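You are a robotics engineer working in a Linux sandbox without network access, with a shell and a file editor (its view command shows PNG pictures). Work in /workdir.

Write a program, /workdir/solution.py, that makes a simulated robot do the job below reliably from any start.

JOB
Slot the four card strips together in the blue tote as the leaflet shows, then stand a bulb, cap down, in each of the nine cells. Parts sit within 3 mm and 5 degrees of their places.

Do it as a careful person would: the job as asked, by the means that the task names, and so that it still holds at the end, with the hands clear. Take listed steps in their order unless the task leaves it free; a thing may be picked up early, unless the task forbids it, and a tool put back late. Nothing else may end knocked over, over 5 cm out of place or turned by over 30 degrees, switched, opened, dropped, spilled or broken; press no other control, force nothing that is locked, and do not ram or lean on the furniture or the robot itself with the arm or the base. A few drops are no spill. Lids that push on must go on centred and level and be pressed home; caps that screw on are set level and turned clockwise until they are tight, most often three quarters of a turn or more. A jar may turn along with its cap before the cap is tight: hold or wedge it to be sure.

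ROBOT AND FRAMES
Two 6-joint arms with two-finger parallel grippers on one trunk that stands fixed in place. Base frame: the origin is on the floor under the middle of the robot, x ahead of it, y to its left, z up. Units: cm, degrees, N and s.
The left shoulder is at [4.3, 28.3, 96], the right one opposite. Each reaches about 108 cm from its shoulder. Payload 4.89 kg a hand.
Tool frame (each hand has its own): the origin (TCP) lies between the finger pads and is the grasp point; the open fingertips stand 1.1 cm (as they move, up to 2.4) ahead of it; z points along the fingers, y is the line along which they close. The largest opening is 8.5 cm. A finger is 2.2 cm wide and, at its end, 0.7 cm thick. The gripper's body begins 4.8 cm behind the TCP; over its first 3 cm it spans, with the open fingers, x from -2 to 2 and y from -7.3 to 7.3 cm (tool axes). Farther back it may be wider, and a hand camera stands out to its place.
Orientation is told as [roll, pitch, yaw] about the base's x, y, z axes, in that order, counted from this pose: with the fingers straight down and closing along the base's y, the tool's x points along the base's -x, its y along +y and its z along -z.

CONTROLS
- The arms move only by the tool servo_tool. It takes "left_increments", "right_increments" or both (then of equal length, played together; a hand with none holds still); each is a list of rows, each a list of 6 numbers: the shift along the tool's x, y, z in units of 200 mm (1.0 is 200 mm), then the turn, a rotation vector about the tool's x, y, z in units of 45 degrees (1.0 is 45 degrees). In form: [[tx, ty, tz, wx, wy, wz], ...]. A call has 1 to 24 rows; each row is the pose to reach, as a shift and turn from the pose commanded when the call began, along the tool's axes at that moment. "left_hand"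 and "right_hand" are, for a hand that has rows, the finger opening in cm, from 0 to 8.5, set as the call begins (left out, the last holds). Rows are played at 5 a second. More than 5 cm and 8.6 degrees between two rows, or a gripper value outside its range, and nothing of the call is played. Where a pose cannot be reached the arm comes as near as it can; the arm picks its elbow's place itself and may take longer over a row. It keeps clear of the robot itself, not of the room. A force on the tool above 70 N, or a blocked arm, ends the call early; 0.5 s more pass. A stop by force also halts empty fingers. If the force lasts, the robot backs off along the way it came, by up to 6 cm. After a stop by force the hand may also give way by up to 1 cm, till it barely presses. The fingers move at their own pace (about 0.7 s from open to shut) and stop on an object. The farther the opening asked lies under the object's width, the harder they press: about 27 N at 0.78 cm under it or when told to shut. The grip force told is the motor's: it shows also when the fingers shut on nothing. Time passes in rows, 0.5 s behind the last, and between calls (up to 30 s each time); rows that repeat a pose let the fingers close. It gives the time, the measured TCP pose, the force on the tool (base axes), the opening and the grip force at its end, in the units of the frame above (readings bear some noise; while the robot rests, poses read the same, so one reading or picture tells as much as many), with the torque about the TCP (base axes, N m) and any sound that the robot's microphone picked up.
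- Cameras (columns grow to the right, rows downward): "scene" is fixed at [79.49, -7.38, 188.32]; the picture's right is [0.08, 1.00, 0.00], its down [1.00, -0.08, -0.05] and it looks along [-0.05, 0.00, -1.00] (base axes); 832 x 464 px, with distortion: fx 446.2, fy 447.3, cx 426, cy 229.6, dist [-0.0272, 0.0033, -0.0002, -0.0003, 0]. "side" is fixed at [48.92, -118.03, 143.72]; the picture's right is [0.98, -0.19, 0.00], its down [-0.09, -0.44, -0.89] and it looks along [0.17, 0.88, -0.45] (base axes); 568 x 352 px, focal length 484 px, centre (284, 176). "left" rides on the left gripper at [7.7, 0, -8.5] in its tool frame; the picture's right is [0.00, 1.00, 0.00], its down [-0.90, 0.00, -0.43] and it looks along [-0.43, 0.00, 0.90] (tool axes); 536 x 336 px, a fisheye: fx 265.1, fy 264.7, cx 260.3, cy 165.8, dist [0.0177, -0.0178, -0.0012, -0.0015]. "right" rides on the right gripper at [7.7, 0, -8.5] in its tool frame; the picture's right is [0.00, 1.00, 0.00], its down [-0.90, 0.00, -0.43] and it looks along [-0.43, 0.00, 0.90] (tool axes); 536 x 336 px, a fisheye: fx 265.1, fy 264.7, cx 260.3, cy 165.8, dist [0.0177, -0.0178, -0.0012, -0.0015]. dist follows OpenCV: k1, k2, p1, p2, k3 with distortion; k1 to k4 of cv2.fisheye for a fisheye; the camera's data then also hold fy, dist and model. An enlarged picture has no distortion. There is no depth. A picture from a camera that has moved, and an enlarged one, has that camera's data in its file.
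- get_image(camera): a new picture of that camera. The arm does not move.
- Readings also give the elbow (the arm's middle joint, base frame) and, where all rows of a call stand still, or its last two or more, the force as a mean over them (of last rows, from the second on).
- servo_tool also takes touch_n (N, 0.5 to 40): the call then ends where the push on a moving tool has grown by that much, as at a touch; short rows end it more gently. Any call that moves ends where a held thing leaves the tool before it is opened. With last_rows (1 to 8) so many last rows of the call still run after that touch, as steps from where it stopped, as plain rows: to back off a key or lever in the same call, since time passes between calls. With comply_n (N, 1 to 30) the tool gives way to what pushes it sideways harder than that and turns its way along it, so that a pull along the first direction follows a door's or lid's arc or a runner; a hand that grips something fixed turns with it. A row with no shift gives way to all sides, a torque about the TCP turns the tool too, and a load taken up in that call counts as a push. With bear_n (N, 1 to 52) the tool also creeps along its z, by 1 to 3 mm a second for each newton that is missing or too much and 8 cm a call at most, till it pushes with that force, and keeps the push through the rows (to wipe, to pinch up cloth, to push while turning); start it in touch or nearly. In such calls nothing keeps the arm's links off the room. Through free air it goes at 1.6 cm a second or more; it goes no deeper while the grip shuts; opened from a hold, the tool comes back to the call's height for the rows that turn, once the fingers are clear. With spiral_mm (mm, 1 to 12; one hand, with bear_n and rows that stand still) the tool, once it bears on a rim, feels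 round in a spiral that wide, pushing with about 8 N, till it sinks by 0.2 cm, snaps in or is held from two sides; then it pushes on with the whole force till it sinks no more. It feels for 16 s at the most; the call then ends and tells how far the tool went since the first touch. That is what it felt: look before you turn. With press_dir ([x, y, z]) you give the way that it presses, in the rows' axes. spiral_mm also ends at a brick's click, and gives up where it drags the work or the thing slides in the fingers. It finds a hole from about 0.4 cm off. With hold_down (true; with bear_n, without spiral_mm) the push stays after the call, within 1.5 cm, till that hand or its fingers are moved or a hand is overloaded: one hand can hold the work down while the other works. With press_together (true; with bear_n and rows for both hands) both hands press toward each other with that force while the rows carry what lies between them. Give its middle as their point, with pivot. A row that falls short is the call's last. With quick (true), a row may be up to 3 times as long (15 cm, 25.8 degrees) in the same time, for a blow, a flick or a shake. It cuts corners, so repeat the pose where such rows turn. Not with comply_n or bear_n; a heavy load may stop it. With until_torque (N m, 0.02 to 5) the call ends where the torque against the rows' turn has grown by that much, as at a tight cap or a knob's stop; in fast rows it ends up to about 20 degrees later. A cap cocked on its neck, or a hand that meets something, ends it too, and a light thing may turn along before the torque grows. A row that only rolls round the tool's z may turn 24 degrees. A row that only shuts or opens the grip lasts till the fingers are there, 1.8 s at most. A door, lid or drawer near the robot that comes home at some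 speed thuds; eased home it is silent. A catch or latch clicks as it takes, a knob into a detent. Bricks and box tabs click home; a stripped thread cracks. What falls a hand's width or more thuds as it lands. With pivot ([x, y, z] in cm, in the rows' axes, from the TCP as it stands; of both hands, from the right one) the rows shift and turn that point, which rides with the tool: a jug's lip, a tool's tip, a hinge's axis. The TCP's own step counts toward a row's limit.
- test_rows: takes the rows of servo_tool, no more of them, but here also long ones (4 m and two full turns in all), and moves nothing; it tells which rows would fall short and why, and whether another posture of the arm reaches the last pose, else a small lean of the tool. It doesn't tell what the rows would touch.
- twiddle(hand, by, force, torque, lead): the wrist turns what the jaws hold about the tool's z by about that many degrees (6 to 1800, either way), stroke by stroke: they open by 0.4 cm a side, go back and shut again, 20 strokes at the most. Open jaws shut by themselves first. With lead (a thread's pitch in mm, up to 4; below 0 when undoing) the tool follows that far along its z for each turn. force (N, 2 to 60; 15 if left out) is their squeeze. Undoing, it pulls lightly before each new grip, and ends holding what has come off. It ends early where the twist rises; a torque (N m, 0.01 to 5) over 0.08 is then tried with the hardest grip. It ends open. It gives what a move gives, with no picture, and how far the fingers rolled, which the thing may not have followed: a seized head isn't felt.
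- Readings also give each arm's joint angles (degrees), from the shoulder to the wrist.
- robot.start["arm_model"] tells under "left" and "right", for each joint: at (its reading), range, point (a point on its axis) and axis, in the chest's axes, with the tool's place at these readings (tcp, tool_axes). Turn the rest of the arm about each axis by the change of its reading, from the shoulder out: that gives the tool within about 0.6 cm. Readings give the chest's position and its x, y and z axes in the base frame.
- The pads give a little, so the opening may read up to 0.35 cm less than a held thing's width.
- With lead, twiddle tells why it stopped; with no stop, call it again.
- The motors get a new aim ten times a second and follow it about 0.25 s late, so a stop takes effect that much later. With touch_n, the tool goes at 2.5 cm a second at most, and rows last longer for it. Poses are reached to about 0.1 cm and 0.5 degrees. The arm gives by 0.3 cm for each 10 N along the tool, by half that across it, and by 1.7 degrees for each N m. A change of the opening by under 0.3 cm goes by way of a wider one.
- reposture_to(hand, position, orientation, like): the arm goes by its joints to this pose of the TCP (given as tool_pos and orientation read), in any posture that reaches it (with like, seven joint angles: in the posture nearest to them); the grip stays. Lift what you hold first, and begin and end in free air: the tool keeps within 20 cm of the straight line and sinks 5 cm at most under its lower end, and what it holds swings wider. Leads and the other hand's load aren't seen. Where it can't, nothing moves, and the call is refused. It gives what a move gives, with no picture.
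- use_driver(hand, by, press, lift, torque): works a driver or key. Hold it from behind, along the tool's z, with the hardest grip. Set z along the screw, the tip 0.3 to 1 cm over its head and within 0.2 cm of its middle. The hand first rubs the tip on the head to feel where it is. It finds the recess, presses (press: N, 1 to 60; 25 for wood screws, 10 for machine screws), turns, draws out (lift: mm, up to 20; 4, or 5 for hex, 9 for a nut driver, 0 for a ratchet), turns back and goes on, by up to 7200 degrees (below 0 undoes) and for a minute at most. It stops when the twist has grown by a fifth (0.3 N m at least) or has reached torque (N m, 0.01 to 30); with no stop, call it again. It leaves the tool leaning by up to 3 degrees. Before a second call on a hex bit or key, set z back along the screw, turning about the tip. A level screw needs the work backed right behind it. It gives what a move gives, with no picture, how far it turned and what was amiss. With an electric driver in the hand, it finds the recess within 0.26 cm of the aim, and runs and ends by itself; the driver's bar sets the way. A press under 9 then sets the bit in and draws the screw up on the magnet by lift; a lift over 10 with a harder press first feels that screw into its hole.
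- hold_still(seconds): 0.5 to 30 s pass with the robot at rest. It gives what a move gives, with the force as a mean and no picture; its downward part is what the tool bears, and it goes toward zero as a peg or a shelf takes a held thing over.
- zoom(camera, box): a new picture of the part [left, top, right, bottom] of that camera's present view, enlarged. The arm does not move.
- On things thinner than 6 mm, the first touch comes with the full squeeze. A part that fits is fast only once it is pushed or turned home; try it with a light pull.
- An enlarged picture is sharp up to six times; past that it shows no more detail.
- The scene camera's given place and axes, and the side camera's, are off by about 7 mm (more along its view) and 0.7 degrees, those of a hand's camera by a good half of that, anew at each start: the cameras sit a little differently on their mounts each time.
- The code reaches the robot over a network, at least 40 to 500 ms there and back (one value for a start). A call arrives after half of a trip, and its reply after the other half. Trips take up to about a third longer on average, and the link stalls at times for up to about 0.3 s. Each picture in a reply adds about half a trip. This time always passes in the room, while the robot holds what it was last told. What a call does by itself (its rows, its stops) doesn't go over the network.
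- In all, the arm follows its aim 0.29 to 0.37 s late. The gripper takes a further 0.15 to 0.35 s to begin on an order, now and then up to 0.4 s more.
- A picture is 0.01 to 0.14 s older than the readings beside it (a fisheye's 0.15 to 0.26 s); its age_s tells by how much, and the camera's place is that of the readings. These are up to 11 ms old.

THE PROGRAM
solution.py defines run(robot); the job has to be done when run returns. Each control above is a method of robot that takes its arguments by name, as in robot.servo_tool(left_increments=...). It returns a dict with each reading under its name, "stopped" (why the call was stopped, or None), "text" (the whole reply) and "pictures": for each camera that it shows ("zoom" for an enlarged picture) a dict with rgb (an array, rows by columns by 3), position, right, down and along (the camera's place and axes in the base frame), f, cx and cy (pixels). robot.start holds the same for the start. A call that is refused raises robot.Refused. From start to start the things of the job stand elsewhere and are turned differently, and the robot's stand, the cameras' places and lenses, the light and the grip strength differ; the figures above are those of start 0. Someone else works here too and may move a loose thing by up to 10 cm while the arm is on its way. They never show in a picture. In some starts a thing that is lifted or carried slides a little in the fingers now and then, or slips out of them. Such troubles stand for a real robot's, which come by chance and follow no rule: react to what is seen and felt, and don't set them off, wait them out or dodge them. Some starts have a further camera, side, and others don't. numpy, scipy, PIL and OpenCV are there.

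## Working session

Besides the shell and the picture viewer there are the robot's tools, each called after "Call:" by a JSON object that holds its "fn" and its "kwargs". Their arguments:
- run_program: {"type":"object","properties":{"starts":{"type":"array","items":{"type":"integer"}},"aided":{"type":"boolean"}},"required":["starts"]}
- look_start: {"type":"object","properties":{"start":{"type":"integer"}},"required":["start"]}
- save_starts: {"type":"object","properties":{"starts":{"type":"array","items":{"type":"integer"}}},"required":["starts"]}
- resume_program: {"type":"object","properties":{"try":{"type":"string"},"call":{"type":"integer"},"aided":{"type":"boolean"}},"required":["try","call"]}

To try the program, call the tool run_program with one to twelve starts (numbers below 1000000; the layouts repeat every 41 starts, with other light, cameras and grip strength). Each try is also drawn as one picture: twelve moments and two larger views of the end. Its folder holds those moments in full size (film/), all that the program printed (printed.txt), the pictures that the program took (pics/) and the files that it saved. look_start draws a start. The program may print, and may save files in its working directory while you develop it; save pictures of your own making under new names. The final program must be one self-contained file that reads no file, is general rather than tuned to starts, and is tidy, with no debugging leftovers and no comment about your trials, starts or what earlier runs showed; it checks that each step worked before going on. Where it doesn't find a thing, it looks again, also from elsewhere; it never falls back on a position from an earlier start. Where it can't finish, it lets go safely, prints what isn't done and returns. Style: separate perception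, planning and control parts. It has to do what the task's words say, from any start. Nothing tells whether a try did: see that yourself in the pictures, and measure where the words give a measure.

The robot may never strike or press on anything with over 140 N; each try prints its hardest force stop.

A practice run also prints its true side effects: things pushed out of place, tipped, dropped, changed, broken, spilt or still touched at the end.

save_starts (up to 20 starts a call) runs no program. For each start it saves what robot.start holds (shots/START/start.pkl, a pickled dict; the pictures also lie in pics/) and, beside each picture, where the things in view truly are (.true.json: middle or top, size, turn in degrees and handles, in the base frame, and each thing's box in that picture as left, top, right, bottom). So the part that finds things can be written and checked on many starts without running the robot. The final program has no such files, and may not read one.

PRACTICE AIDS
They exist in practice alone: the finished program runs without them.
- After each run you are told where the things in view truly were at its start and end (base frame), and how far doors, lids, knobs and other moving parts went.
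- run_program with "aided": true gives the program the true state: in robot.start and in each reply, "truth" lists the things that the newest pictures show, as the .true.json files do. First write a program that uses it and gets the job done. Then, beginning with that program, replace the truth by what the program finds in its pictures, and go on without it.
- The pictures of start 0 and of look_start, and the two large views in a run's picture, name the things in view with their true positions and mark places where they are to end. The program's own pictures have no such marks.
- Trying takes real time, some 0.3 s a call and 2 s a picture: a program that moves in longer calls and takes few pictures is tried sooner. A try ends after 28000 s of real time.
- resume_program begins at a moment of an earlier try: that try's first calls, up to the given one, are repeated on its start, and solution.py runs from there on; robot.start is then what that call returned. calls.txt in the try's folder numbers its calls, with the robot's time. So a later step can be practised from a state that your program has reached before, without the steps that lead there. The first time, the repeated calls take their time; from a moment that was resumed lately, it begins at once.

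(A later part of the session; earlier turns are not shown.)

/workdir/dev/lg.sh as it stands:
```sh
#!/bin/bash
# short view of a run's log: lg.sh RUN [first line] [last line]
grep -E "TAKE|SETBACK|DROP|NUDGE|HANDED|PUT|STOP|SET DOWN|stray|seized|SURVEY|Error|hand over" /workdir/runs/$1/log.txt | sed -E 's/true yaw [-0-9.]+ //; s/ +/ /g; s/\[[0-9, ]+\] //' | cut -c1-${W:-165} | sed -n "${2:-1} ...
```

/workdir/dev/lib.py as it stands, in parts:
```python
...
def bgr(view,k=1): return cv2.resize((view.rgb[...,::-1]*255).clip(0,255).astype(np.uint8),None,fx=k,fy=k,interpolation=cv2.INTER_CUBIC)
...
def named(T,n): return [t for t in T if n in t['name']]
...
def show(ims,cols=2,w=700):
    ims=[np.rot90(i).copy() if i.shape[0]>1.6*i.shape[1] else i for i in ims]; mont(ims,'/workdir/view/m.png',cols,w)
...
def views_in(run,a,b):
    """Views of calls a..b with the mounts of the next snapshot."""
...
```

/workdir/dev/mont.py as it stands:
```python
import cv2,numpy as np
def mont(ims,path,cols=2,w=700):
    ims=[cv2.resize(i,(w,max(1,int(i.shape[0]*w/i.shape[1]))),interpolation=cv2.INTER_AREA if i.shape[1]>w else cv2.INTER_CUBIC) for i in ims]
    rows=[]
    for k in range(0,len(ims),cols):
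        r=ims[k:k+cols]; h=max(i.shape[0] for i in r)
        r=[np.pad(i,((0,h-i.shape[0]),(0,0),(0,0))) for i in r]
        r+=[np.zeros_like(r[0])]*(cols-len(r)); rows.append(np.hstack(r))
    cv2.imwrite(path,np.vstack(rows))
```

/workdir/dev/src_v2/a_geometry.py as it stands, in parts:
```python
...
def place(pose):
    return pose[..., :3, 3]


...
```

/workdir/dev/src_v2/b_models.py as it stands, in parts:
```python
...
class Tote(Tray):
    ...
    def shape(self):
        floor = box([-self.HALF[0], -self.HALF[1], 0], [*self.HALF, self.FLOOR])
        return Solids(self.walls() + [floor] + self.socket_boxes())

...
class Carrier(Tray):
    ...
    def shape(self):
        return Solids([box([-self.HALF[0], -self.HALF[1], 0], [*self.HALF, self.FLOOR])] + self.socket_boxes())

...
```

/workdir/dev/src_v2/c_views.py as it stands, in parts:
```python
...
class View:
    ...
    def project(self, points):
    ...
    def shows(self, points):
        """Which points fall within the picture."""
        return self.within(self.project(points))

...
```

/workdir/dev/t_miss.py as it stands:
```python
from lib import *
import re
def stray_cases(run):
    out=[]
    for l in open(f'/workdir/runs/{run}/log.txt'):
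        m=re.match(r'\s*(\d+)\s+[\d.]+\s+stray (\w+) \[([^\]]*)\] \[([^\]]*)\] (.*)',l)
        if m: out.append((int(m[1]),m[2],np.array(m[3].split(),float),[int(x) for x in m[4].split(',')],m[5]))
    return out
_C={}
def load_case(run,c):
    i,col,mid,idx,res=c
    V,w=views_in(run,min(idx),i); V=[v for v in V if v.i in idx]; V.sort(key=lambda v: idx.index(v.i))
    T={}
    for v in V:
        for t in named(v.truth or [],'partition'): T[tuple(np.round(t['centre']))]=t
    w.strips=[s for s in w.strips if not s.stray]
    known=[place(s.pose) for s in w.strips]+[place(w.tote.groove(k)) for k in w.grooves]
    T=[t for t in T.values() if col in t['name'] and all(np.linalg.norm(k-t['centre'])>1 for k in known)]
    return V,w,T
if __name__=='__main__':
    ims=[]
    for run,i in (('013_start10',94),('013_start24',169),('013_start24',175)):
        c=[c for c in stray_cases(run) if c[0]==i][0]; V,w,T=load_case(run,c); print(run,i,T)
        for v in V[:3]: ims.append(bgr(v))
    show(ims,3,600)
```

Call:
{"fn": "run_program", "kwargs": {"starts": [142,143,144,145,146,147,148,149], "aided": true}}

```text
start 142: the program ran to its end; ended at 766 s after 290 calls; force stops 0; side effects: strip brown is still touched; picture: runs/026_start142/film.png
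truly, at the start (base frame, cm): divider tote middle [71.5, 13.5, 76.8], turned -81.0 degrees; white partition strip middle [62.4, 48.3, 78.1], turned 3.0 degrees; brown partition strip middle [62.7, 43.3, 78.1], turned 3.0 degrees; white partition strip middle [62.9, 38.3, 78.1], turned 3.0 degrees; brown partition strip middle [63.2, 33.3, 78.1], turned 3.0 degrees; pearl bulb middle [69.0, -33.9, 78.4], turned 93.0 degrees; pearl bulb middle [89.5, -24.5, 78.4], turned 0.0 degrees; pearl bulb middle [51.8, -26.0, 78.4], turned 50.0 degrees; pearl bulb middle [84.0, -15.8, 78.4], turned 121.0 degrees; pearl bulb middle [50.8, -7.9, 78.4], turned 90.0 degrees; pearl bulb middle [84.4, -6.2, 78.4], turned 42.0 degrees; pearl bulb middle [51.0, -1.0, 78.4], turned -172.0 degrees; pearl bulb middle [70.2, -18.8, 79.0], turned -149.0 degrees; pearl bulb middle [53.7, -35.5, 78.4], turned -83.0 degrees; bulb carrier middle [67.5, -15.5, 75.4], turned -90.0 degrees; strip holder middle [62.8, 40.8, 75.3], turned -87.0 degrees
truly, at the end (base frame, cm): divider tote middle [72.0, 13.9, 76.8], turned -79.0 degrees; white partition strip middle [75.6, 14.7, 77.7], turned -79.0 degrees; brown partition strip middle [72.8, 10.1, 86.9], turned 11.0 degrees; white partition strip middle [68.3, 13.3, 77.7], turned -79.0 degrees; brown partition strip middle [63.2, 33.3, 78.1], turned 3.0 degrees; pearl bulb middle [69.0, -33.9, 78.4], turned 93.0 degrees; pearl bulb middle [89.5, -24.5, 78.4], turned 0.0 degrees; pearl bulb middle [51.8, -26.0, 78.4], turned 50.0 degrees; pearl bulb middle [84.0, -15.8, 78.4], turned 121.0 degrees; pearl bulb middle [50.8, -7.9, 78.4], turned 90.0 degrees; pearl bulb middle [84.4, -6.2, 78.4], turned 42.0 degrees; pearl bulb middle [51.0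, -1.0, 78.4], turned -172.0 degrees; pearl bulb middle [70.2, -18.8, 79.0], turned -149.0 degrees; pearl bulb middle [53.7, -35.5, 78.4], turned -83.0 degrees; leaflet middle [100.6, 7.0, 87.3], turned -87.0 degrees; bulb carrier middle [67.5, -15.5, 75.4], turned -90.0 degrees
Setback: the left hand lost what it held.
Setback: the left hand lost what it held.
Setback: the left hand lost what it held.
Setback: the strip does not go into its grooves.
Setback: the strip does not go into its grooves.
Setback: the strip does not go into its grooves.
STOP same setback three times
calls 290 t 766

start 143: the program ran to its end; ended at 1964 s after 475 calls; force stops 0; side effects: none; picture: runs/026_start143/film.png
truly, at the start (base frame, cm): divider tote middle [80.7, -0.1, 76.8], turned 87.0 degrees; white partition strip middle [83.2, 31.7, 78.1], turned -2.0 degrees; brown partition strip middle [83.0, 26.7, 78.1], turned -2.0 degrees; white partition strip middle [82.9, 21.7, 78.1], turned -2.0 degrees; brown partition strip middle [82.7, 16.7, 78.1], turned -2.0 degrees; pearl bulb middle [70.0, -48.8, 78.4], turned -41.0 degrees; pearl bulb middle [101.0, -30.5, 78.4], turned -167.0 degrees; pearl bulb middle [65.3, -30.0, 78.4], turned 0.0 degrees; pearl bulb middle [78.2, -48.6, 78.4], turned 77.0 degrees; pearl bulb middle [90.6, -51.1, 78.4], turned 153.0 degrees; pearl bulb middle [92.6, -17.8, 78.4], turned 178.0 degrees; pearl bulb middle [72.5, -16.4, 77.0], turned -77.0 degrees; pearl bulb middle [83.0, -27.3, 79.0], turned -155.0 degrees; pearl bulb middle [86.3, -38.3, 79.0], turned 33.0 degrees; strip holder middle [82.9, 24.2, 75.3], turned -92.0 degrees
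truly, at the end (base frame, cm): divider tote middle [80.8, 0.0, 76.8], turned 87.0 degrees; white partition strip middle [84.5, -0.2, 77.7], turned -93.0 degrees; brown partition strip middle [83.0, 26.5, 78.1], turned -2.0 degrees; white partition strip middle [81.9, 17.5, 79.6], turned -4.0 degrees; brown partition strip middle [82.7, 16.3, 78.1], turned -2.0 degrees; pearl bulb middle [70.0, -48.8, 78.4], turned -41.0 degrees; pearl bulb middle [101.0, -30.5, 78.4], turned -167.0 degrees; pearl bulb middle [65.3, -30.0, 78.4], turned 0.0 degrees; pearl bulb middle [78.2, -48.6, 78.4], turned 77.0 degrees; pearl bulb middle [90.6, -51.1, 78.4], turned 153.0 degrees; pearl bulb middle [92.6, -17.8, 78.4], turned 178.0 degrees; pearl bulb middle [72.5, -16.4, 76.9], turned -75.0 degrees; pearl bulb middle [83.0, -27.3, 79.0], turned -155.0 degrees; pearl bulb middle [86.3, -38.3, 79.0], turned 33.0 degrees; bulb carrier middle [82.5, -30.5, 75.4], turned -90.0 degrees; strip holder middle [82.9, 24.0, 75.3], turned -92.0 degrees
Setback: the left hand lost what it held.
Setback: the left hand lost what it held.
Setback: a strip is missing.
Setback: no white strip can be taken.
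Setback: a strip is missing.
Setback: no white strip can be taken.
Setback: no white strip can be taken.
Setback: a strip is missing.
Setback: no white strip can be taken.
Setback: a strip is missing.
Setback: no white strip can be taken.
STOP real time cap
calls 475 t 1964

start 144: the program ran to its end; ended at 1782 s after 490 calls; force stops 0; side effects: none; picture: runs/026_start144/film.png
truly, at the start (base frame, cm): divider tote middle [87.1, -1.2, 76.8], turned -11.0 degrees; white partition strip middle [87.8, 36.7, 78.1], turned -14.0 degrees; brown partition strip middle [86.6, 31.9, 78.1], turned -14.0 degrees; white partition strip middle [85.4, 27.0, 78.1], turned -14.0 degrees; brown partition strip middle [84.2, 22.2, 78.1], turned -14.0 degrees; pearl bulb middle [95.5, -22.5, 79.0], turned -90.0 degrees; pearl bulb middle [106.7, -22.8, 78.4], turned -90.0 degrees; pearl bulb middle [82.6, -47.8, 78.4], turned 32.0 degrees; pearl bulb middle [87.5, -22.5, 79.0], turned 21.0 degrees; pearl bulb middle [87.5, -30.5, 79.0], turned 58.0 degrees; pearl bulb middle [109.0, -32.5, 78.4], turned -39.0 degrees; pearl bulb middle [71.1, -33.1, 78.4], turned -37.0 degrees; pearl bulb middle [71.5, -20.7, 78.4], turned 124.0 degrees; pearl bulb middle [73.7, -49.0, 78.4], turned -172.0 degrees; bulb carrier middle [87.5, -30.5, 75.4], turned -90.0 degrees; strip holder middle [86.0, 29.5, 75.3], turned -104.0 degrees
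truly, at the end (base frame, cm): divider tote middle [87.0, -1.1, 76.8], turned -11.0 degrees; white partition strip middle [87.7, 2.5, 77.7], turned -11.0 degrees; brown partition strip middle [86.8, 24.9, 79.7], turned -17.0 degrees; white partition strip middle [86.3, -4.7, 77.7], turned -11.0 degrees; brown partition strip middle [84.6, 24.8, 78.1], turned -19.0 degrees; pearl bulb middle [95.5, -22.5, 79.0], turned -90.0 degrees; pearl bulb middle [106.7, -22.8, 78.4], turned -90.0 degrees; pearl bulb middle [82.6, -47.8, 78.4], turned 32.0 degrees; pearl bulb middle [87.5, -22.5, 79.0], turned 21.0 degrees; pearl bulb middle [87.5, -30.5, 79.0], turned 58.0 degrees; pearl bulb middle [109.0, -32.5, 78.4], turned -39.0 degrees; pearl bulb middle [71.1, -33.1, 78.4], turned -37.0 degrees; pearl bulb middle [71.5, -20.7, 78.4], turned 124.0 degrees; pearl bulb middle [73.7, -49.0, 78.4], turned -172.0 degrees; leaflet middle [115.1, 7.3, 87.3], turned -94.0 degrees; bulb carrier middle [87.5, -30.5, 75.4], turned -90.0 degrees
Setback: the left hand lost what it held.
Setback: the left hand lost what it held.
Setback: the left hand lost what it held.
Setback: the fingers did not get hold.
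Setback: a strip is missing.
Setback: the fingers met something on their way.
Setback: a strip is missing.
Setback: the fingers did not get hold.
Setback: a strip is missing.
Setback: the fingers did not get hold.
Setback: a strip is missing.
STOP real time cap
calls 490 t 1782

start 145: the program ran to its end; ended at 676 s after 244 calls; force stops 0; side effects: none; picture: runs/026_start145/film.png
truly, at the start (base frame, cm): divider tote middle [74.9, 11.3, 76.8], turned 177.0 degrees; white partition strip middle [84.7, 49.3, 78.1], turned -23.0 degrees; brown partition strip middle [82.8, 44.7, 78.1], turned -23.0 degrees; white partition strip middle [80.8, 40.1, 78.1], turned -23.0 degrees; brown partition strip middle [78.8, 35.5, 78.1], turned -23.0 degrees; pearl bulb middle [95.0, -9.2, 78.4], turned 26.0 degrees; pearl bulb middle [98.9, -18.1, 78.4], turned 89.0 degrees; pearl bulb middle [78.6, -41.9, 78.4], turned 46.0 degrees; pearl bulb middle [67.5, -22.2, 78.4], turned 133.0 degrees; pearl bulb middle [82.5, -20.5, 79.0], turned 58.0 degrees; pearl bulb middle [82.0, -32.6, 78.4], turned -99.0 degrees; pearl bulb middle [85.9, -5.4, 78.4], turned 168.0 degrees; pearl bulb middle [65.9, -7.9, 78.4], turned -72.0 degrees; pearl bulb middle [70.2, -40.1, 78.4], turned -111.0 degrees; bulb carrier middle [82.5, -20.5, 75.4], turned -90.0 degrees; strip holder middle [81.8, 42.4, 75.3], turned -113.0 degrees
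truly, at the end (base frame, cm): divider tote middle [74.9, 11.2, 76.8], turned 177.0 degrees; white partition strip middle [75.1, 15.0, 77.7], turned 177.0 degrees; brown partition strip middle [70.9, 11.5, 77.7], turned -93.0 degrees; white partition strip middle [74.7, 7.6, 77.7], turned -3.0 degrees; brown partition strip middle [78.9, 11.0, 77.7], turned -93.0 degrees; pearl bulb middle [95.0, -9.2, 78.4], turned 26.0 degrees; pearl bulb middle [98.9, -18.1, 78.4], turned 89.0 degrees; pearl bulb middle [78.6, -41.9, 78.4], turned 46.0 degrees; pearl bulb middle [67.5, -22.2, 78.4], turned 133.0 degrees; pearl bulb middle [82.5, -20.5, 79.0], turned 58.0 degrees; pearl bulb middle [82.0, -32.6, 78.4], turned -99.0 degrees; pearl bulb middle [85.9, -5.4, 78.4], turned 168.0 degrees; pearl bulb middle [65.9, -7.9, 78.4], turned -72.0 degrees; pearl bulb middle [70.2, -40.1, 78.4], turned -111.0 degrees; strip holder middle [81.8, 42.4, 75.3], turned -113.0 degrees; bulb carrier middle [82.5, -20.5, 75.4], turned -90.0 degrees
Setback: the left hand lost what it held.
Setback: the left hand lost what it held.
Setback: the left hand lost what it held.
Setback: the left hand lost what it held.
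STOP strips home
calls 244 t 676

start 146: the program ran to its end; ended at 933 s after 310 calls; force stops 0; side effects: none; picture: runs/026_start146/film.png
truly, at the start (base frame, cm): divider tote middle [74.4, 4.7, 76.8], turned 96.0 degrees; white partition strip middle [71.5, 37.9, 78.1], turned -8.0 degrees; brown partition strip middle [70.8, 32.9, 78.1], turned -8.0 degrees; white partition strip middle [70.1, 28.0, 78.1], turned -8.0 degrees; brown partition strip middle [69.4, 23.0, 78.1], turned -8.0 degrees; pearl bulb middle [77.4, -16.7, 79.0], turned -38.0 degrees; pearl bulb middle [87.3, -44.1, 78.4], turned 170.0 degrees; pearl bulb middle [69.1, -25.2, 79.0], turned -31.0 degrees; pearl bulb middle [80.6, -25.5, 79.0], turned -166.0 degrees; pearl bulb middle [89.4, -16.0, 78.4], turned 179.0 degrees; pearl bulb middle [56.4, -27.9, 78.4], turned 149.0 degrees; pearl bulb middle [55.6, 9.4, 78.4], turned -143.0 degrees; pearl bulb middle [74.0, -13.1, 76.2], turned -59.0 degrees; pearl bulb middle [61.2, -42.1, 78.4], turned -109.0 degrees; bulb carrier middle [72.5, -25.5, 75.4], turned -90.0 degrees; strip holder middle [70.5, 30.5, 75.3], turned -98.0 degrees
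truly, at the end (base frame, cm): divider tote middle [74.5, 4.6, 76.8], turned 96.0 degrees; white partition strip middle [78.2, 5.0, 77.7], turned -84.0 degrees; brown partition strip middle [74.9, 0.6, 77.7], turned 6.0 degrees; white partition strip middle [70.8, 4.2, 77.7], turned -84.0 degrees; brown partition strip middle [74.1, 8.5, 77.7], turned 6.0 degrees; pearl bulb middle [77.4, -16.7, 79.0], turned -38.0 degrees; pearl bulb middle [87.3, -44.1, 78.4], turned 170.0 degrees; pearl bulb middle [69.1, -25.2, 79.0], turned -31.0 degrees; pearl bulb middle [80.6, -25.5, 79.0], turned -166.0 degrees; pearl bulb middle [89.4, -16.0, 78.4], turned 179.0 degrees; pearl bulb middle [56.4, -27.9, 78.4], turned 149.0 degrees; pearl bulb middle [55.6, 9.4, 78.4], turned -143.0 degrees; pearl bulb middle [74.0, -13.1, 76.2], turned -59.0 degrees; pearl bulb middle [61.2, -42.1, 78.4], turned -109.0 degrees; strip holder middle [70.5, 30.7, 75.3], turned -98.0 degrees; leaflet middle [106.6, 5.1, 87.3], turned -90.0 degrees
Setback: the left hand lost what it held.
Setback: the left hand lost what it held.
Setback: the left hand lost what it held.
Setback: the left hand lost what it held.
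Setback: the left hand lost what it held.
Setback: the fingers did not get hold.
Setback: the strip can be neither put in nor passed on.
STOP strips home
calls 310 t 932

start 147: the program ran to its end; ended at 654 s after 225 calls; force stops 0; side effects: none; picture: runs/026_start147/film.png
truly, at the start (base frame, cm): divider tote middle [88.5, 11.1, 76.8], turned -78.0 degrees; white partition strip middle [81.2, 48.2, 78.1], turned 0.0 degrees; brown partition strip middle [81.2, 43.2, 78.1], turned 0.0 degrees; white partition strip middle [81.2, 38.2, 78.1], turned 0.0 degrees; brown partition strip middle [81.2, 33.2, 78.1], turned 0.0 degrees; pearl bulb middle [95.5, -12.5, 79.0], turned -90.0 degrees; pearl bulb middle [85.2, -45.4, 76.0], turned -14.0 degrees; pearl bulb middle [92.6, -39.3, 78.4], turned -113.0 degrees; pearl bulb middle [106.1, -26.3, 78.4], turned 104.0 degrees; pearl bulb middle [72.3, -35.9, 78.4], turned 84.0 degrees; pearl bulb middle [72.5, -14.5, 78.4], turned -107.0 degrees; pearl bulb middle [68.4, -2.7, 78.4], turned -123.0 degrees; pearl bulb middle [87.3, -8.6, 76.3], turned -57.0 degrees; pearl bulb middle [77.9, -36.6, 76.0], turned -9.0 degrees
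truly, at the end (base frame, cm): divider tote middle [88.2, 11.1, 76.8], turned -78.0 degrees; white partition strip middle [84.7, 10.3, 77.7], turned 102.0 degrees; brown partition strip middle [89.1, 7.2, 77.7], turned 12.0 degrees; white partition strip middle [91.9, 11.9, 77.7], turned 102.0 degrees; brown partition strip middle [87.4, 15.0, 77.7], turned 12.0 degrees; pearl bulb middle [95.5, -12.5, 79.0], turned -90.0 degrees; pearl bulb middle [85.2, -45.4, 76.0], turned -14.0 degrees; pearl bulb middle [92.6, -39.3, 78.4], turned -113.0 degrees; pearl bulb middle [106.1, -26.3, 78.4], turned 104.0 degrees; pearl bulb middle [72.3, -35.9, 78.4], turned 84.0 degrees; pearl bulb middle [72.5, -14.5, 78.4], turned -107.0 degrees; pearl bulb middle [68.4, -2.7, 78.4], turned -123.0 degrees; pearl bulb middle [87.3, -8.6, 76.3], turned -57.0 degrees; pearl bulb middle [77.9, -36.6, 76.0], turned -9.0 degrees; bulb carrier middle [87.5, -20.5, 75.4], turned -90.0 degrees; strip holder middle [81.2, 40.9, 75.3], turned -90.0 degrees
Setback: the left hand lost what it held.
Setback: the left hand lost what it held.
Setback: the left hand lost what it held.
Setback: the left hand lost what it held.
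STOP strips home
calls 225 t 653

start 148: the program ran to its end; ended at 1896 s after 472 calls; force stops 0; side effects: none; picture: runs/026_start148/film.png
truly, at the start (base frame, cm): divider tote middle [68.9, 1.2, 76.8], turned 95.0 degrees; white partition strip middle [70.1, 35.3, 78.1], turned -20.0 degrees; brown partition strip middle [68.4, 30.6, 78.1], turned -20.0 degrees; white partition strip middle [66.7, 25.9, 78.1], turned -20.0 degrees; brown partition strip middle [65.0, 21.2, 78.1], turned -20.0 degrees; pearl bulb middle [85.8, -21.2, 78.4], turned -94.0 degrees; pearl bulb middle [85.1, -40.1, 78.4], turned 52.0 degrees; pearl bulb middle [71.6, -31.6, 79.0], turned -5.0 degrees; pearl bulb middle [51.1, -8.2, 78.4], turned -117.0 degrees; pearl bulb middle [72.7, -46.4, 78.4], turned 112.0 degrees; pearl bulb middle [81.4, -17.5, 76.2], turned -53.0 degrees; pearl bulb middle [50.8, -24.2, 78.4], turned 14.0 degrees; pearl bulb middle [50.9, -42.8, 78.4], turned 32.0 degrees; pearl bulb middle [64.8, -46.0, 78.4], turned -9.0 degrees; strip holder middle [67.5, 28.3, 75.3], turned -110.0 degrees; bulb carrier middle [67.5, -30.5, 75.4], turned -90.0 degrees
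truly, at the end (base frame, cm): divider tote middle [68.9, 1.1, 76.8], turned 95.0 degrees; white partition strip middle [72.6, 1.4, 77.7], turned -85.0 degrees; brown partition strip middle [68.2, 30.1, 78.1], turned -20.0 degrees; white partition strip middle [68.3, 20.0, 79.5], turned -15.0 degrees; brown partition strip middle [64.7, 20.5, 78.1], turned -20.0 degrees; pearl bulb middle [85.8, -21.2, 78.4], turned -94.0 degrees; pearl bulb middle [85.1, -40.1, 78.4], turned 52.0 degrees; pearl bulb middle [71.6, -31.6, 79.0], turned -5.0 degrees; pearl bulb middle [51.1, -8.2, 78.4], turned -117.0 degrees; pearl bulb middle [72.7, -46.4, 78.4], turned 112.0 degrees; pearl bulb middle [81.4, -17.5, 76.2], turned -53.0 degrees; pearl bulb middle [50.8, -24.2, 78.4], turned 14.0 degrees; pearl bulb middle [50.9, -42.8, 78.4], turned 32.0 degrees; pearl bulb middle [64.8, -46.0, 78.4], turned -9.0 degrees; strip holder middle [67.3, 27.7, 75.3], turned -110.0 degrees; leaflet middle [99.6, 10.6, 87.3], turned -104.0 degrees
Setback: the left hand lost what it held.
Setback: the left hand lost what it held.
Setback: a strip is missing.
Setback: no white strip can be taken.
Setback: a strip is missing.
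Setback: no white strip can be taken.
Setback: the fingers met something on their way.
Setback: a strip is missing.
Setback: no white strip can be taken.
Setback: a strip is missing.
Setback: no white strip can be taken.
STOP real time cap
calls 472 t 1896

start 149: the program ran to its end; ended at 1013 s after 294 calls; force stops 0; side effects: none; picture: runs/026_start149/film.png
truly, at the start (base frame, cm): divider tote middle [86.4, 15.7, 76.8], turned -83.0 degrees; white partition strip middle [84.6, 51.3, 78.1], turned 10.0 degrees; brown partition strip middle [85.5, 46.4, 78.1], turned 10.0 degrees; white partition strip middle [86.4, 41.5, 78.1], turned 10.0 degrees; brown partition strip middle [87.2, 36.6, 78.1], turned 10.0 degrees; pearl bulb middle [65.4, 0.1, 78.4], turned 91.0 degrees; pearl bulb middle [108.1, -17.2, 78.4], turned 146.0 degrees; pearl bulb middle [91.0, -23.9, 79.0], turned -15.0 degrees; pearl bulb middle [82.7, -8.0, 79.0], turned 22.0 degrees; pearl bulb middle [77.7, -18.6, 79.0], turned -2.0 degrees; pearl bulb middle [104.7, -25.6, 78.4], turned -97.0 degrees; pearl bulb middle [68.1, 17.1, 78.4], turned -134.0 degrees; pearl bulb middle [66.2, -17.0, 78.4], turned -133.0 degrees; pearl bulb middle [71.8, -32.8, 76.0], turned -44.0 degrees; bulb carrier middle [82.9, -16.0, 75.4], turned -89.0 degrees; strip holder middle [85.9, 44.0, 75.3], turned -80.0 degrees
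truly, at the end (base frame, cm): divider tote middle [86.6, 15.5, 76.8], turned -83.0 degrees; white partition strip middle [90.2, 15.9, 77.7], turned -83.0 degrees; brown partition strip middle [87.1, 11.5, 77.7], turned 7.0 degrees; white partition strip middle [82.9, 15.0, 77.7], turned -83.0 degrees; brown partition strip middle [86.1, 19.4, 77.7], turned 7.0 degrees; pearl bulb middle [65.4, 0.1, 78.4], turned 91.0 degrees; pearl bulb middle [108.1, -17.2, 78.4], turned 146.0 degrees; pearl bulb middle [91.0, -23.9, 79.0], turned -15.0 degrees; pearl bulb middle [82.7, -8.0, 79.0], turned 22.0 degrees; pearl bulb middle [77.7, -18.6, 79.0], turned -2.0 degrees; pearl bulb middle [104.7, -25.6, 78.4], turned -97.0 degrees; pearl bulb middle [68.1, 17.1, 78.4], turned -134.0 degrees; pearl bulb middle [66.2, -17.0, 78.4], turned -133.0 degrees; pearl bulb middle [71.8, -32.8, 76.0], turned -44.0 degrees; leaflet middle [111.9, 12.7, 87.3], turned -89.0 degrees; bulb carrier middle [82.9, -16.0, 75.4], turned -89.0 degrees
Setback: the left hand lost what it held.
Setback: the left hand lost what it held.
Setback: a strip is missing.
Setback: the left hand lost what it held.
Setback: the left hand lost what it held.
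STOP strips home
calls 294 t 1012
```

```bash
cd /workdir; W=150 dev/lg.sh 026_start142 | tail -22; for s in 143 148; do echo == $s; W=150 dev/lg.sh 026_start$s | grep -A14 "DROP" | tail -15; done
```

```text
112 331.1 stray white [71.55 13.72 74. ] white [67.76 13.36 80.14] yaw 99.9 tilt 12.9 err [ 0.06 0.06 -0.06] tilt 13 0.84
112 331.1 slow find_stray_strip 14.2
112 331.1 SURVEY grooves [('white', -1)] cells 0 bulbs 9 strips 3
112 331.1 TAKE right white [67.76 13.36 80.14] yaw 99.9 tilt 12.9 err [ 0.06 0.06 -0.06] tilt 13 [0. 0. 1.73] tool tilt 13 lean 0 open 3.0
118 365.0 seized 0.29
133 393.8 PUT strip [('white', -1), ('white', 1)]
133 393.8 TAKE left brown [62.74 43.32 78.09] yaw 3.3 tilt 0.3 err [ 0.04 0.02 -0.01] tilt 0 [0. 0. 1.73] tool tilt 0 lean 0 open 3.0
139 405.7 seized 0.3
142 413.7 DROP at 34 of 88 [65.71 32.93 89.6 ]
143 415.1 SETBACK in put_strip the left hand lost what it held
158 445.5 stray brown [62.86 40.82 74. ] brown [67. 32.88 79.57] yaw 5.0 tilt 13.0 err [ 0. -0.02 -0.03] tilt 13 0.84
158 445.5 slow find_stray_strip 16.9
158 445.5 SURVEY grooves [('white', -1), ('white', 1)] cells 0 bulbs 9 strips 2
158 445.5 hand over left None
158 445.5 TAKE left brown [67. 32.88 79.57] yaw 5.0 tilt 13.0 err [ 0. -0.02 -0.03] tilt 13 [9.5 0. 2.38] tool tilt 13 lean 0 open 3.0
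164 486.6 seized 0.28
202 568.9 SETBACK in put_strip the strip does not go into its grooves
209 584.6 SURVEY grooves [('white', -1), ('white', 1)] cells 0 bulbs 9 strips 1
246 667.0 SETBACK in put_strip the strip does not go into its grooves
252 682.3 SURVEY grooves [('white', -1), ('white', 1)] cells 0 bulbs 9 strips 1
290 765.5 SETBACK in put_strip the strip does not go into its grooves
290 765.5 STOP same setback three times
== 143
 87 264.0 DROP at 17 of 74 [82.29 19.01 88.83]
 88 265.2 SETBACK in put_strip the left hand lost what it held
105 305.8 stray white [83.04 24.09 74. ] None 0.28
105 305.8 slow find_stray_strip 16.5
113 347.7 stray white [ 84. -28. 76.] None 0.22
113 347.7 slow find_stray_strip 13.6
120 378.3 stray white [76. 18. 76.] None 0.27
120 378.3 slow find_stray_strip 13.9
128 413.4 stray white [80.87 -0.13 74. ] None 0.18
128 413.4 slow find_stray_strip 14.6
128 413.4 SURVEY grooves [('white', -1)] cells 0 bulbs 8 strips 2
128 413.4 SETBACK in step a strip is missing
145 482.8 stray white [83.03 24.08 74. ] None 0.34
145 482.8 slow find_stray_strip 17.6
153 523.1 stray white [ 88. -40. 76.] None 0.19
== 148
 85 218.2 DROP at 20 of 71 [66.25 21.19 89.12]
 86 219.8 SETBACK in put_strip the left hand lost what it held
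101 253.6 stray white [67.43 28.17 74. ] None 0.00
101 253.6 slow find_stray_strip 16.4
109 293.8 stray white [116. -50. 76.] None 0.42
109 293.8 slow find_stray_strip 13.5
115 319.7 stray white [ 74. -34. 76.] None 0.21
115 319.7 slow find_stray_strip 13.9
122 349.5 stray white [74. 20. 76.] None 0.00
122 349.5 slow find_stray_strip 13.8
128 375.1 stray white [68.78 1.06 74. ] None 0.24
128 375.1 slow find_stray_strip 14.7
128 375.1 SURVEY grooves [('white', -1)] cells 0 bulbs 9 strips 2
128 375.1 SETBACK in step a strip is missing
143 435.6 stray white [67.43 28.16 74. ] None 0.18
```

```bash
cd /workdir; sed -n '/^164 /,/^202 /p' runs/026_start142/log.txt | cut -c1-170 | head -40; cat > dev/t_see.py <<'E'
"""t_see.py RUN a b: the pictures of calls a..b, cropped around the holder, with the true strips."""
from lib import *
ims=[]
for spec in sys.argv[1:]:
    run,a,b=spec.split(':'); V,w=views_in(run,int(a),int(b))
    for v in V:
        if v.cam=='scene': continue
        c=place(w.holder.pose)+4*Z
        if not v.shows(c) or np.linalg.norm(place(v.pose)-c)>34: continue
        u=v.project(c).astype(int); im=bgr(v,2); x0=int(np.clip(2*u[0]-280,0,im.shape[1]-560)); y0=int(np.clip(2*u[1]-220,0,im.shape[0]-440))
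        im=im[y0:y0+440,x0:x0+560].copy(); cv2.putText(im,f'{run[-3:]} {v.i}',(5,20),0,.7,(0,255,255),2); ims.append(im)
    print(run,[(t['name'][:5],t['centre'],t['yaw'],t.get('tilt')) for t in named(V[-1].truth or [],'partition')])
show(ims,4,420)
E
python3 dev/t_see.py 026_start143:89:105 026_start148:87:101
```

```text
164  486.6   seized 0.28
170  499.6   held 0.91 [-0.05  0.02  0.12 -0.25  0.37  0.26] brown [72.13  9.81 87.94] yaw 9.6 tilt 5.6 err [0.03 0.01 0.04] true yaw 9.0 tilt 5
170  499.6    fit check_load Tote 0.95 [-0.03  0.06  0.   -0.   -0.    0.07]
170  499.6   check Tote ('brown', -1) off [-0.11  0.15  0.09 -0.42  0.54 -0.13] tray moved [-0.05 -0.04  0.  ]
172  506.3    follow left free left [ 0.04  0.07 -0.08] F [-1.4  1.4 -0.7]
174  510.9    follow left touched left [-0.09  0.04 -2.31] F [-0.5 -0.1  2. ]
179  518.5   held 0.93 [-0.   -0.02 -0.03  0.05  0.05 -0.21] brown [72.15  9.77 87.87] yaw 9.2 tilt 5.1 err [ 0.05  0.07 -0.03] true yaw 9.0 tilt 5
179  518.5    fit check_load Tote 0.99 [-0.   -0.06  0.   -0.   -0.    0.11]
179  518.5   check Tote ('brown', -1) off [-0.16  0.11  0.01  0.16  0.09 -0.64] tray moved [0.07 0.01 0.  ]
181  524.7    follow left free left [ 0.1  -0.01 -0.02] F [-0.4  0.1  0.6]
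183  529.4    follow left touched left [-0.13 -0.05 -2.26] F [0.  0.9 1.4]
188  537.0   held 0.88 [-0.01 -0.01  0.06 -0.04 -0.08  0.17] brown [72.33  9.71 87.8 ] yaw 9.9 tilt 4.6 err [0.03 0.01 0.1 ] true yaw 10.0 tilt 5
188  537.0    fit check_load Tote 0.96 [-0.02 -0.08  0.   -0.   -0.    0.2 ]
188  537.0   check Tote ('brown', -1) off [-0.08  0.03 -0.05 -0.02 -0.39 -0.08] tray moved [0.1 0.  0. ]
190  543.4    follow left free left [-0.    0.09  0.1 ] F [ 0.9  0.  -0.3]
192  548.1    follow left touched left [ 0.    0.05 -2.31] F [-0.4 -0.4  2. ]
197  555.6   held 0.90 [ 0.01  0.02 -0.06 -0.07  0.13 -0.13] brown [72.44  9.78 87.69] yaw 9.8 tilt 4.8 err [ 0.04 -0.02 -0.01] true yaw 10.0 tilt 5
197  555.6    fit check_load Tote 0.98 [-0.01 -0.04  0.   -0.   -0.    0.08]
197  555.6   check Tote ('brown', -1) off [-0.01  0.1  -0.15 -0.18 -0.16 -0.28] tray moved [0.05 0.   0.  ]
199  561.9    follow left free left [ 0.03  0.01 -0.06] F [0.3 0.3 1.2]
201  566.6    follow left touched left [-0.07 -0.04 -2.27] F [-0.2 -0.4  2. ]
202  568.9 SETBACK in put_strip the strip does not go into its grooves
026_start143 [('white', [84.5, -0.2, 77.7], -93.0, 0), ('brown', [83.0, 26.5, 78.1], -2.0, 0), ('white', [81.9, 17.5, 79.6], -4.0, 31), ('brown', [82.7, 16.3, 78.1], -2.0, 5)]
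026_start148 [('white', [72.6, 1.4, 77.7], -85.0, 0), ('brown', [68.2, 30.1, 78.1], -20.0, 0), ('white', [68.3, 20.0, 79.5], -15.0, 24), ('brown', [64.7, 20.5, 78.1], -20.0, 5)]
```

View /workdir/view/m.png

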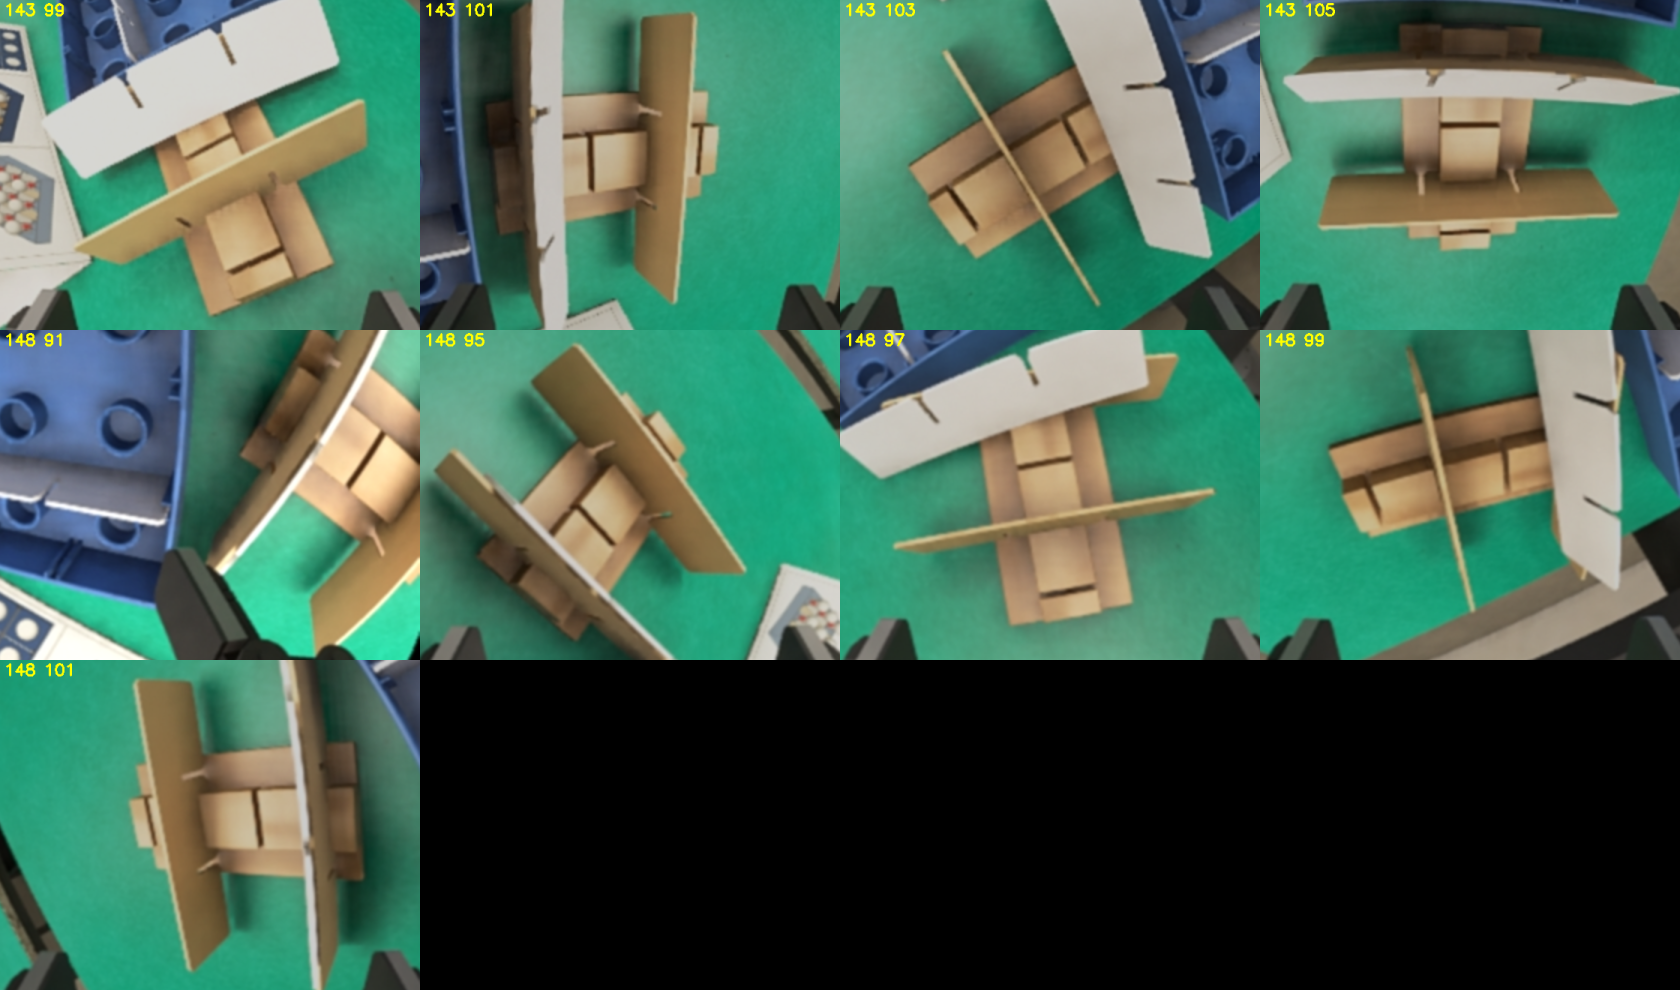

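```bash
cd /workdir; W=150 dev/lg.sh 026_start144 | grep -v slow | grep -A22 "DROP" | tail -23; grep -A8 "128 .*SURVEY" runs/026_start14[38]/log.txt | grep -E "brown|Holder" | cut -c1-150; ls dev; grep -n "^def \|^\"\"\"" dev/t_stray*.py dev/t_lean.py 2>/dev/null | head
```

```text
154 429.7 DROP at 26 of 83 [85.87 24.71 89.81]
155 430.9 SETBACK in put_strip the left hand lost what it held
173 472.0 stray brown [85.96 29.34 74. ] brown [86.47 23.49 79.37] yaw 165.3 tilt 41.1 err [-0.03 -0.01 0.27] tilt 42 0.56
179 504.7 stray brown [94. 20. 76.] brown [86.51 22.44 75.85] yaw 166.1 tilt 108.7 err [ 2.41 0.64 -2.25] tilt 4 0.57
186 534.8 stray brown [86.92 -1.15 74. ] None 0.00
186 534.8 SURVEY grooves [('white', -1), ('white', 1)] cells 0 bulbs 9 strips 2
186 534.8 hand over left (array([88., 16., 93.]), 'tilts 45 45', array([7. , 0. , 2.38]))
186 534.8 TAKE left brown [86.51 22.44 75.85] yaw 166.1 tilt 108.7 err [ 2.41 0.64 -2.25] tilt 4 [ 0. -0.88 0. ] tool tilt 19 lean 90 open 7.4
195 577.1 SETBACK in seize the fingers did not get hold
214 618.0 stray brown [85.95 29.34 74. ] None 0.36
221 651.6 stray brown [92. 24. 76.] None 0.43
229 684.2 stray brown [86.94 -1.18 74. ] None 0.00
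229 684.2 SURVEY grooves [('white', -1), ('white', 1)] cells 0 bulbs 9 strips 1
229 684.2 SETBACK in step a strip is missing
248 752.6 stray brown [85.96 29.35 74. ] None 0.42
254 783.4 stray brown [92. 24. 76.] None 0.27
261 811.6 stray brown [86.92 -1.17 74. ] None 0.21
261 811.6 SURVEY grooves [('white', -1), ('white', 1)] cells 0 bulbs 8 strips 1
261 811.6 TAKE left brown [84.14 22.08 78.12] yaw -14.0 tilt 0.2 err [-0.06 0.08 0.02] tilt 5 [0. 0. 1.73] tool tilt 0 lean 0 open 3.0
267 846.1 SETBACK in take the fingers met something on their way
286 886.6 stray brown [85.96 29.35 74. ] brown [86.35 22.7 79.52] yaw 166.0 tilt 31.8 err [-0.05 -0.1 0.02] tilt 32 0.82
286 886.6 stray brown [85.96 29.35 74. ] None 0.00
293 931.2 stray brown [86.92 -1.23 74. ] None 0.33
runs/026_start143/log.txt-128  413.4      Holder [83.04 24.09 74.  ] yaw -1.8 tilt 0.0 err [ 0.14  0.09 -0.  ] true yaw -92.0 tilt 0 
runs/026_start143/log.txt-128  413.4      brown [83.11 26.58 78.08] yaw -1.8 tilt 0.2 err [ 0.11  0.08 -0.02] true yaw -2.0 tilt 0 
runs/026_start143/log.txt-128  413.4      brown [82.77 16.55 78.09] yaw -1.8 tilt 0.1 err [ 0.07  0.25 -0.01] true yaw -2.0 tilt 5 
runs/026_start148/log.txt-128  375.1      Holder [67.43 28.17 74.  ] yaw -19.8 tilt 0.0 err [ 0.13  0.47 -0.  ] true yaw -110.0 tilt 0 
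runs/026_start148/log.txt-128  375.1      brown [64.87 21.11 78.14] yaw -19.8 tilt 0.1 err [0.17 0.61 0.04] true yaw -20.0 tilt 5 
runs/026_start148/log.txt-128  375.1      brown [68.28 30.53 78.11] yaw -19.7 tilt 0.1 err [0.08 0.43 0.01] true yaw -20.0 tilt 0 
base.py
bot2.py
cache_held.py
cache_stray.py
collect.py
drop.py
dropb.py
ed.py
fake.py
final.py
final2.py
final_v1.py
fit0.py
fit1.py
hc
kin.py
lg.sh
lib.py
mk_stray.py
mont.py
pics.py
rec.py
rect.py
replay.py
sc
src_v1
src_v2
stand_moved.py
stem.py
strays.pkl
t_114.py
t_bulbs.py
t_by.py
t_cal.py
t_clutter.py
t_col.py
t_find.py
t_h.py
t_hc.py
t_held.py
t_home.py
t_hs.py
t_leaf.py
t_lean.py
t_lying.py
t_miss.py
t_moved.py
t_plan.py
t_prof.py
t_rack.py
t_res.py
t_rescue.py
t_sc.py
t_scene.py
t_see.py
t_strips.py
t_strips_plan.py
trace.py
why.py
dev/t_lean.py:4:def one(c):
```

```bash
cd /workdir/dev; for f in cache_stray.py t_sc.py t_rescue.py; do echo "# $f"; cat $f; done; ls sc | wc -l; ls sc | head -5
```

```text
# cache_stray.py
from t_miss import *
import lib
D=pickle.load(open('strays.pkl','rb')); os.makedirs('sc',exist_ok=True); cur=None
for (run,i),(c,S) in sorted(D.items()):
    if os.path.exists(f'sc/{run}_{i}.pkl'): continue
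    if cur!=run: log=pickle.load(open(f'/workdir/runs/{run}/calls.pkl','rb')); lib.calls=lambda r: log; cur=run
    V,w,T=load_case(run,c)
    for v in V: v.rgb=v.rgb.astype(np.float16); v.measures={}
    pickle.dump((c,S,V,w),open(f'sc/{run}_{i}.pkl','wb'))
# t_sc.py
from lib import *
import __main__,lib
for k in ('View','World','Solids','Strip','Tote','Carrier','Holder','Leaflet','Bulb'): setattr(__main__,k,getattr(lib,k))
def sc(name):
    c,S,V,w=pickle.load(open(f'/workdir/dev/sc/{name}.pkl','rb'))
    for v in V: v.rgb=v.rgb.astype(np.float32)
    w.table=table_from(w.spots)
    return c,[(s,Strip(c[1],p)) for s,p,t in S if p is not None],V,w
NAMES=sorted(os.path.basename(f)[:-4] for f in glob.glob('/workdir/dev/sc/*.pkl'))
# t_rescue.py
from lib import *
def rescue(w,s):
    t=time.time(); aims={h:parked(h) for h in HANDS}; take=plan_strip_take([s],aims,w) or plan_strip_rescue(s,aims,w)
    if take: return f"take {take.hand} {place(take.grasp)} {take.pinch.opening} tilt {angle((s.pose@take.grasp)[:3,2],-Z):.0f} {time.time()-t:.0f}s"
    n=plan_nudge(s,w,[]); return (n and f"nudge {n.hand} {place(n.tool)} {n.way} {n.bears} tilt {angle(n.tool[:3,2],-Z):.0f}",round(time.time()-t))
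if __name__=='__main__':
    for run,i in (('012_start33',117),('012_start1',45),('012_start0',46),('012_start10',93)):
        S=states(run); w=world_of([s for s in S if s['i']==i][0]); first=world_of(S[1])
        w.strips=[s for s in w.strips if s.colour=='white']+[s for s in first.strips if s.colour=='brown']
        s=[x for x in w.strips if x.stray][0]; print(run,place(s.pose),rescue(w,s))
75
013_start0_145.pkl
013_start0_151.pkl
013_start0_157.pkl
013_start0_195.pkl
013_start0_202.pkl
```

```bash
cd /workdir/dev; for f in mk_stray.py t_miss.py t_res.py; do echo "# $f"; cat $f; done; ls sc | cut -d_ -f1 | sort | uniq -c; ls ../runs | cut -d_ -f1 | uniq -c | tr '\n' ' '; grep -l "DROP\|lost what" ../runs/*/log.txt | cut -d/ -f3 | tr '\n' ' '
```

```text
# mk_stray.py
"""Collect the stray searches of recorded runs with the true pose of the strip (fitted from the truth's hints)."""
from t_miss import *
def true_pose(t,V,w):
    col=t['name'].split()[0]; s=Strip(col,None); h=t['foot_top_z'][1]-t['foot_top_z'][0]; out=[]
    R=np.array([turn(Z,t['yaw']+dy)@turn(Y,p)@turn(X,r) for dy in (0,) for p in np.arange(-45,46,1.) for r in np.arange(-180,180,1.)])
    hh=2*np.abs(R[:,2,:3])@s.half; e=np.abs(angle(R[:,:3,2],Z)-t['tilt'])/1.5+np.abs(hh-h)/0.3
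    P=shift(t['centre'])@R; 
    for k in best_apart(P,-e,10,1,5):
        if e[k]>3: continue
        x=s.at(P[k]); sup=fit(x,V,[.1,.1,.1,2,1,1],(.6,.3,.2,.12),w.solids()); out.append((sup,x))
    return max(out,key=lambda o:o[0]) if out else (0,None)
if __name__=='__main__':
    path='/workdir/dev/strays.pkl'; D=pickle.load(open(path,'rb')) if os.path.exists(path) else {}
    for run in sys.argv[1:]:
        log=calls(run); import lib; lib.calls=lambda r,log=log: log
        for c in stray_cases(run):
            if (run,c[0]) in D: continue
            V,w,T=load_case(run,c); T=[t for t in T if np.linalg.norm((np.array(t['centre'])-c[2])[:2])<17 and t['centre'][2]>70]
            S=[true_pose(t,V,w) for t in T]
            D[run,c[0]]=(c,[(s,x.pose if x else None,t) for (s,x),t in zip(S,T)])
            print(run,c[0],c[1],'None' if c[4]=='None' else 'found',[(round(float(s),2),t['centre'],t['tilt']) for (s,x),t in zip(S,T)])
    pickle.dump(D,open(path,'wb'))
# t_miss.py
from lib import *
import re
def stray_cases(run):
    out=[]
    for l in open(f'/workdir/runs/{run}/log.txt'):
        m=re.match(r'\s*(\d+)\s+[\d.]+\s+stray (\w+) \[([^\]]*)\] \[([^\]]*)\] (.*)',l)
        if m: out.append((int(m[1]),m[2],np.array(m[3].split(),float),[int(x) for x in m[4].split(',')],m[5]))
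    return out
_C={}
def load_case(run,c):
    i,col,mid,idx,res=c
    V,w=views_in(run,min(idx),i); V=[v for v in V if v.i in idx]; V.sort(key=lambda v: idx.index(v.i))
    T={}
    for v in V:
        for t in named(v.truth or [],'partition'): T[tuple(np.round(t['centre']))]=t
    w.strips=[s for s in w.strips if not s.stray]
    known=[place(s.pose) for s in w.strips]+[place(w.tote.groove(k)) for k in w.grooves]
    T=[t for t in T.values() if col in t['name'] and all(np.linalg.norm(k-t['centre'])>1 for k in known)]
    return V,w,T
if __name__=='__main__':
    ims=[]
    for run,i in (('013_start10',94),('013_start24',169),('013_start24',175)):
        c=[c for c in stray_cases(run) if c[0]==i][0]; V,w,T=load_case(run,c); print(run,i,T)
        for v in V[:3]: ims.append(bgr(v))
    show(ims,3,600)
# t_res.py
exec(open('/workdir/dev/lib.py').read())
import collections
D=collections.defaultdict(list)
for run in RUNS:
    V,M,tote,sup,sup2=calibrated(run)
    for v in V:
        if v.tag!='tote': continue
        p,n,c=visible_outline(tote,v,Solids(),False); o=find_edges(v,p,n,c,.15); q=apply(inverse(tote.pose),p); nq=n@tote.pose[:3,:3]
        for a,b,cc,oo,px in zip(q,nq,c,o,v.pixel(p)):
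            if np.isnan(oo) or abs(oo)>.15: continue
            k=int(abs(a[1])/11.5>abs(a[0])/12.4); d=abs(a[k]); H=Tote.HALF[k]
            if abs(a[2]-Tote.SOCKET_TOP)<.01:
                r=min(np.linalg.norm(a-tote.socket(x,a[2])) for x in Tote.CELLS); key='sock_in' if r<1.5 else 'sock_out'
            elif a[2]<.01: key=f'foot{k}'
            elif abs(d-H)>.1: key=f'inner{k}'
            else: key=f'far{k}' if cc[1] else f'near{k}'
            D[key].append((oo,oo/px,b[2],px))
for k in sorted(D):
    a=np.array(D[k]); A=np.c_[np.ones(len(a)),a[:,2]]; print(k,len(a),'cm %.3f px %.2f sd %.3f'%(a[:,0].mean(),a[:,1].mean(),a[:,0].std()),'const,nz',np.round(np.linalg.lstsq(A,a[:,0],rcond=None)[0],3),'nz %.2f'%a[:,2].mean())
     72 013
      3 014
      1 004       1 005       1 006       6 007       8 008       1 009       1 010       5 011       4 012       6 013       8 014       8 015       1 016       8 017       8 018       1 019       3 020      12 021      12 022      12 023      12 024      12 025       8 026 011_start10 012_start0 012_start1 012_start10 012_start33 013_start0 013_start1 013_start10 013_start24 013_start33 013_start36 015_start17 017_start20 017_start22 017_start23 017_start25 017_start27 017_start28 017_start29 017_start30 018_start25 018_start27 018_start29 018_start30 018_start31 018_start32 018_start35 018_start37 021_start90 026_start142 026_start143 026_start144 026_start145 026_start146 026_start147 026_start148 026_start149 
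```

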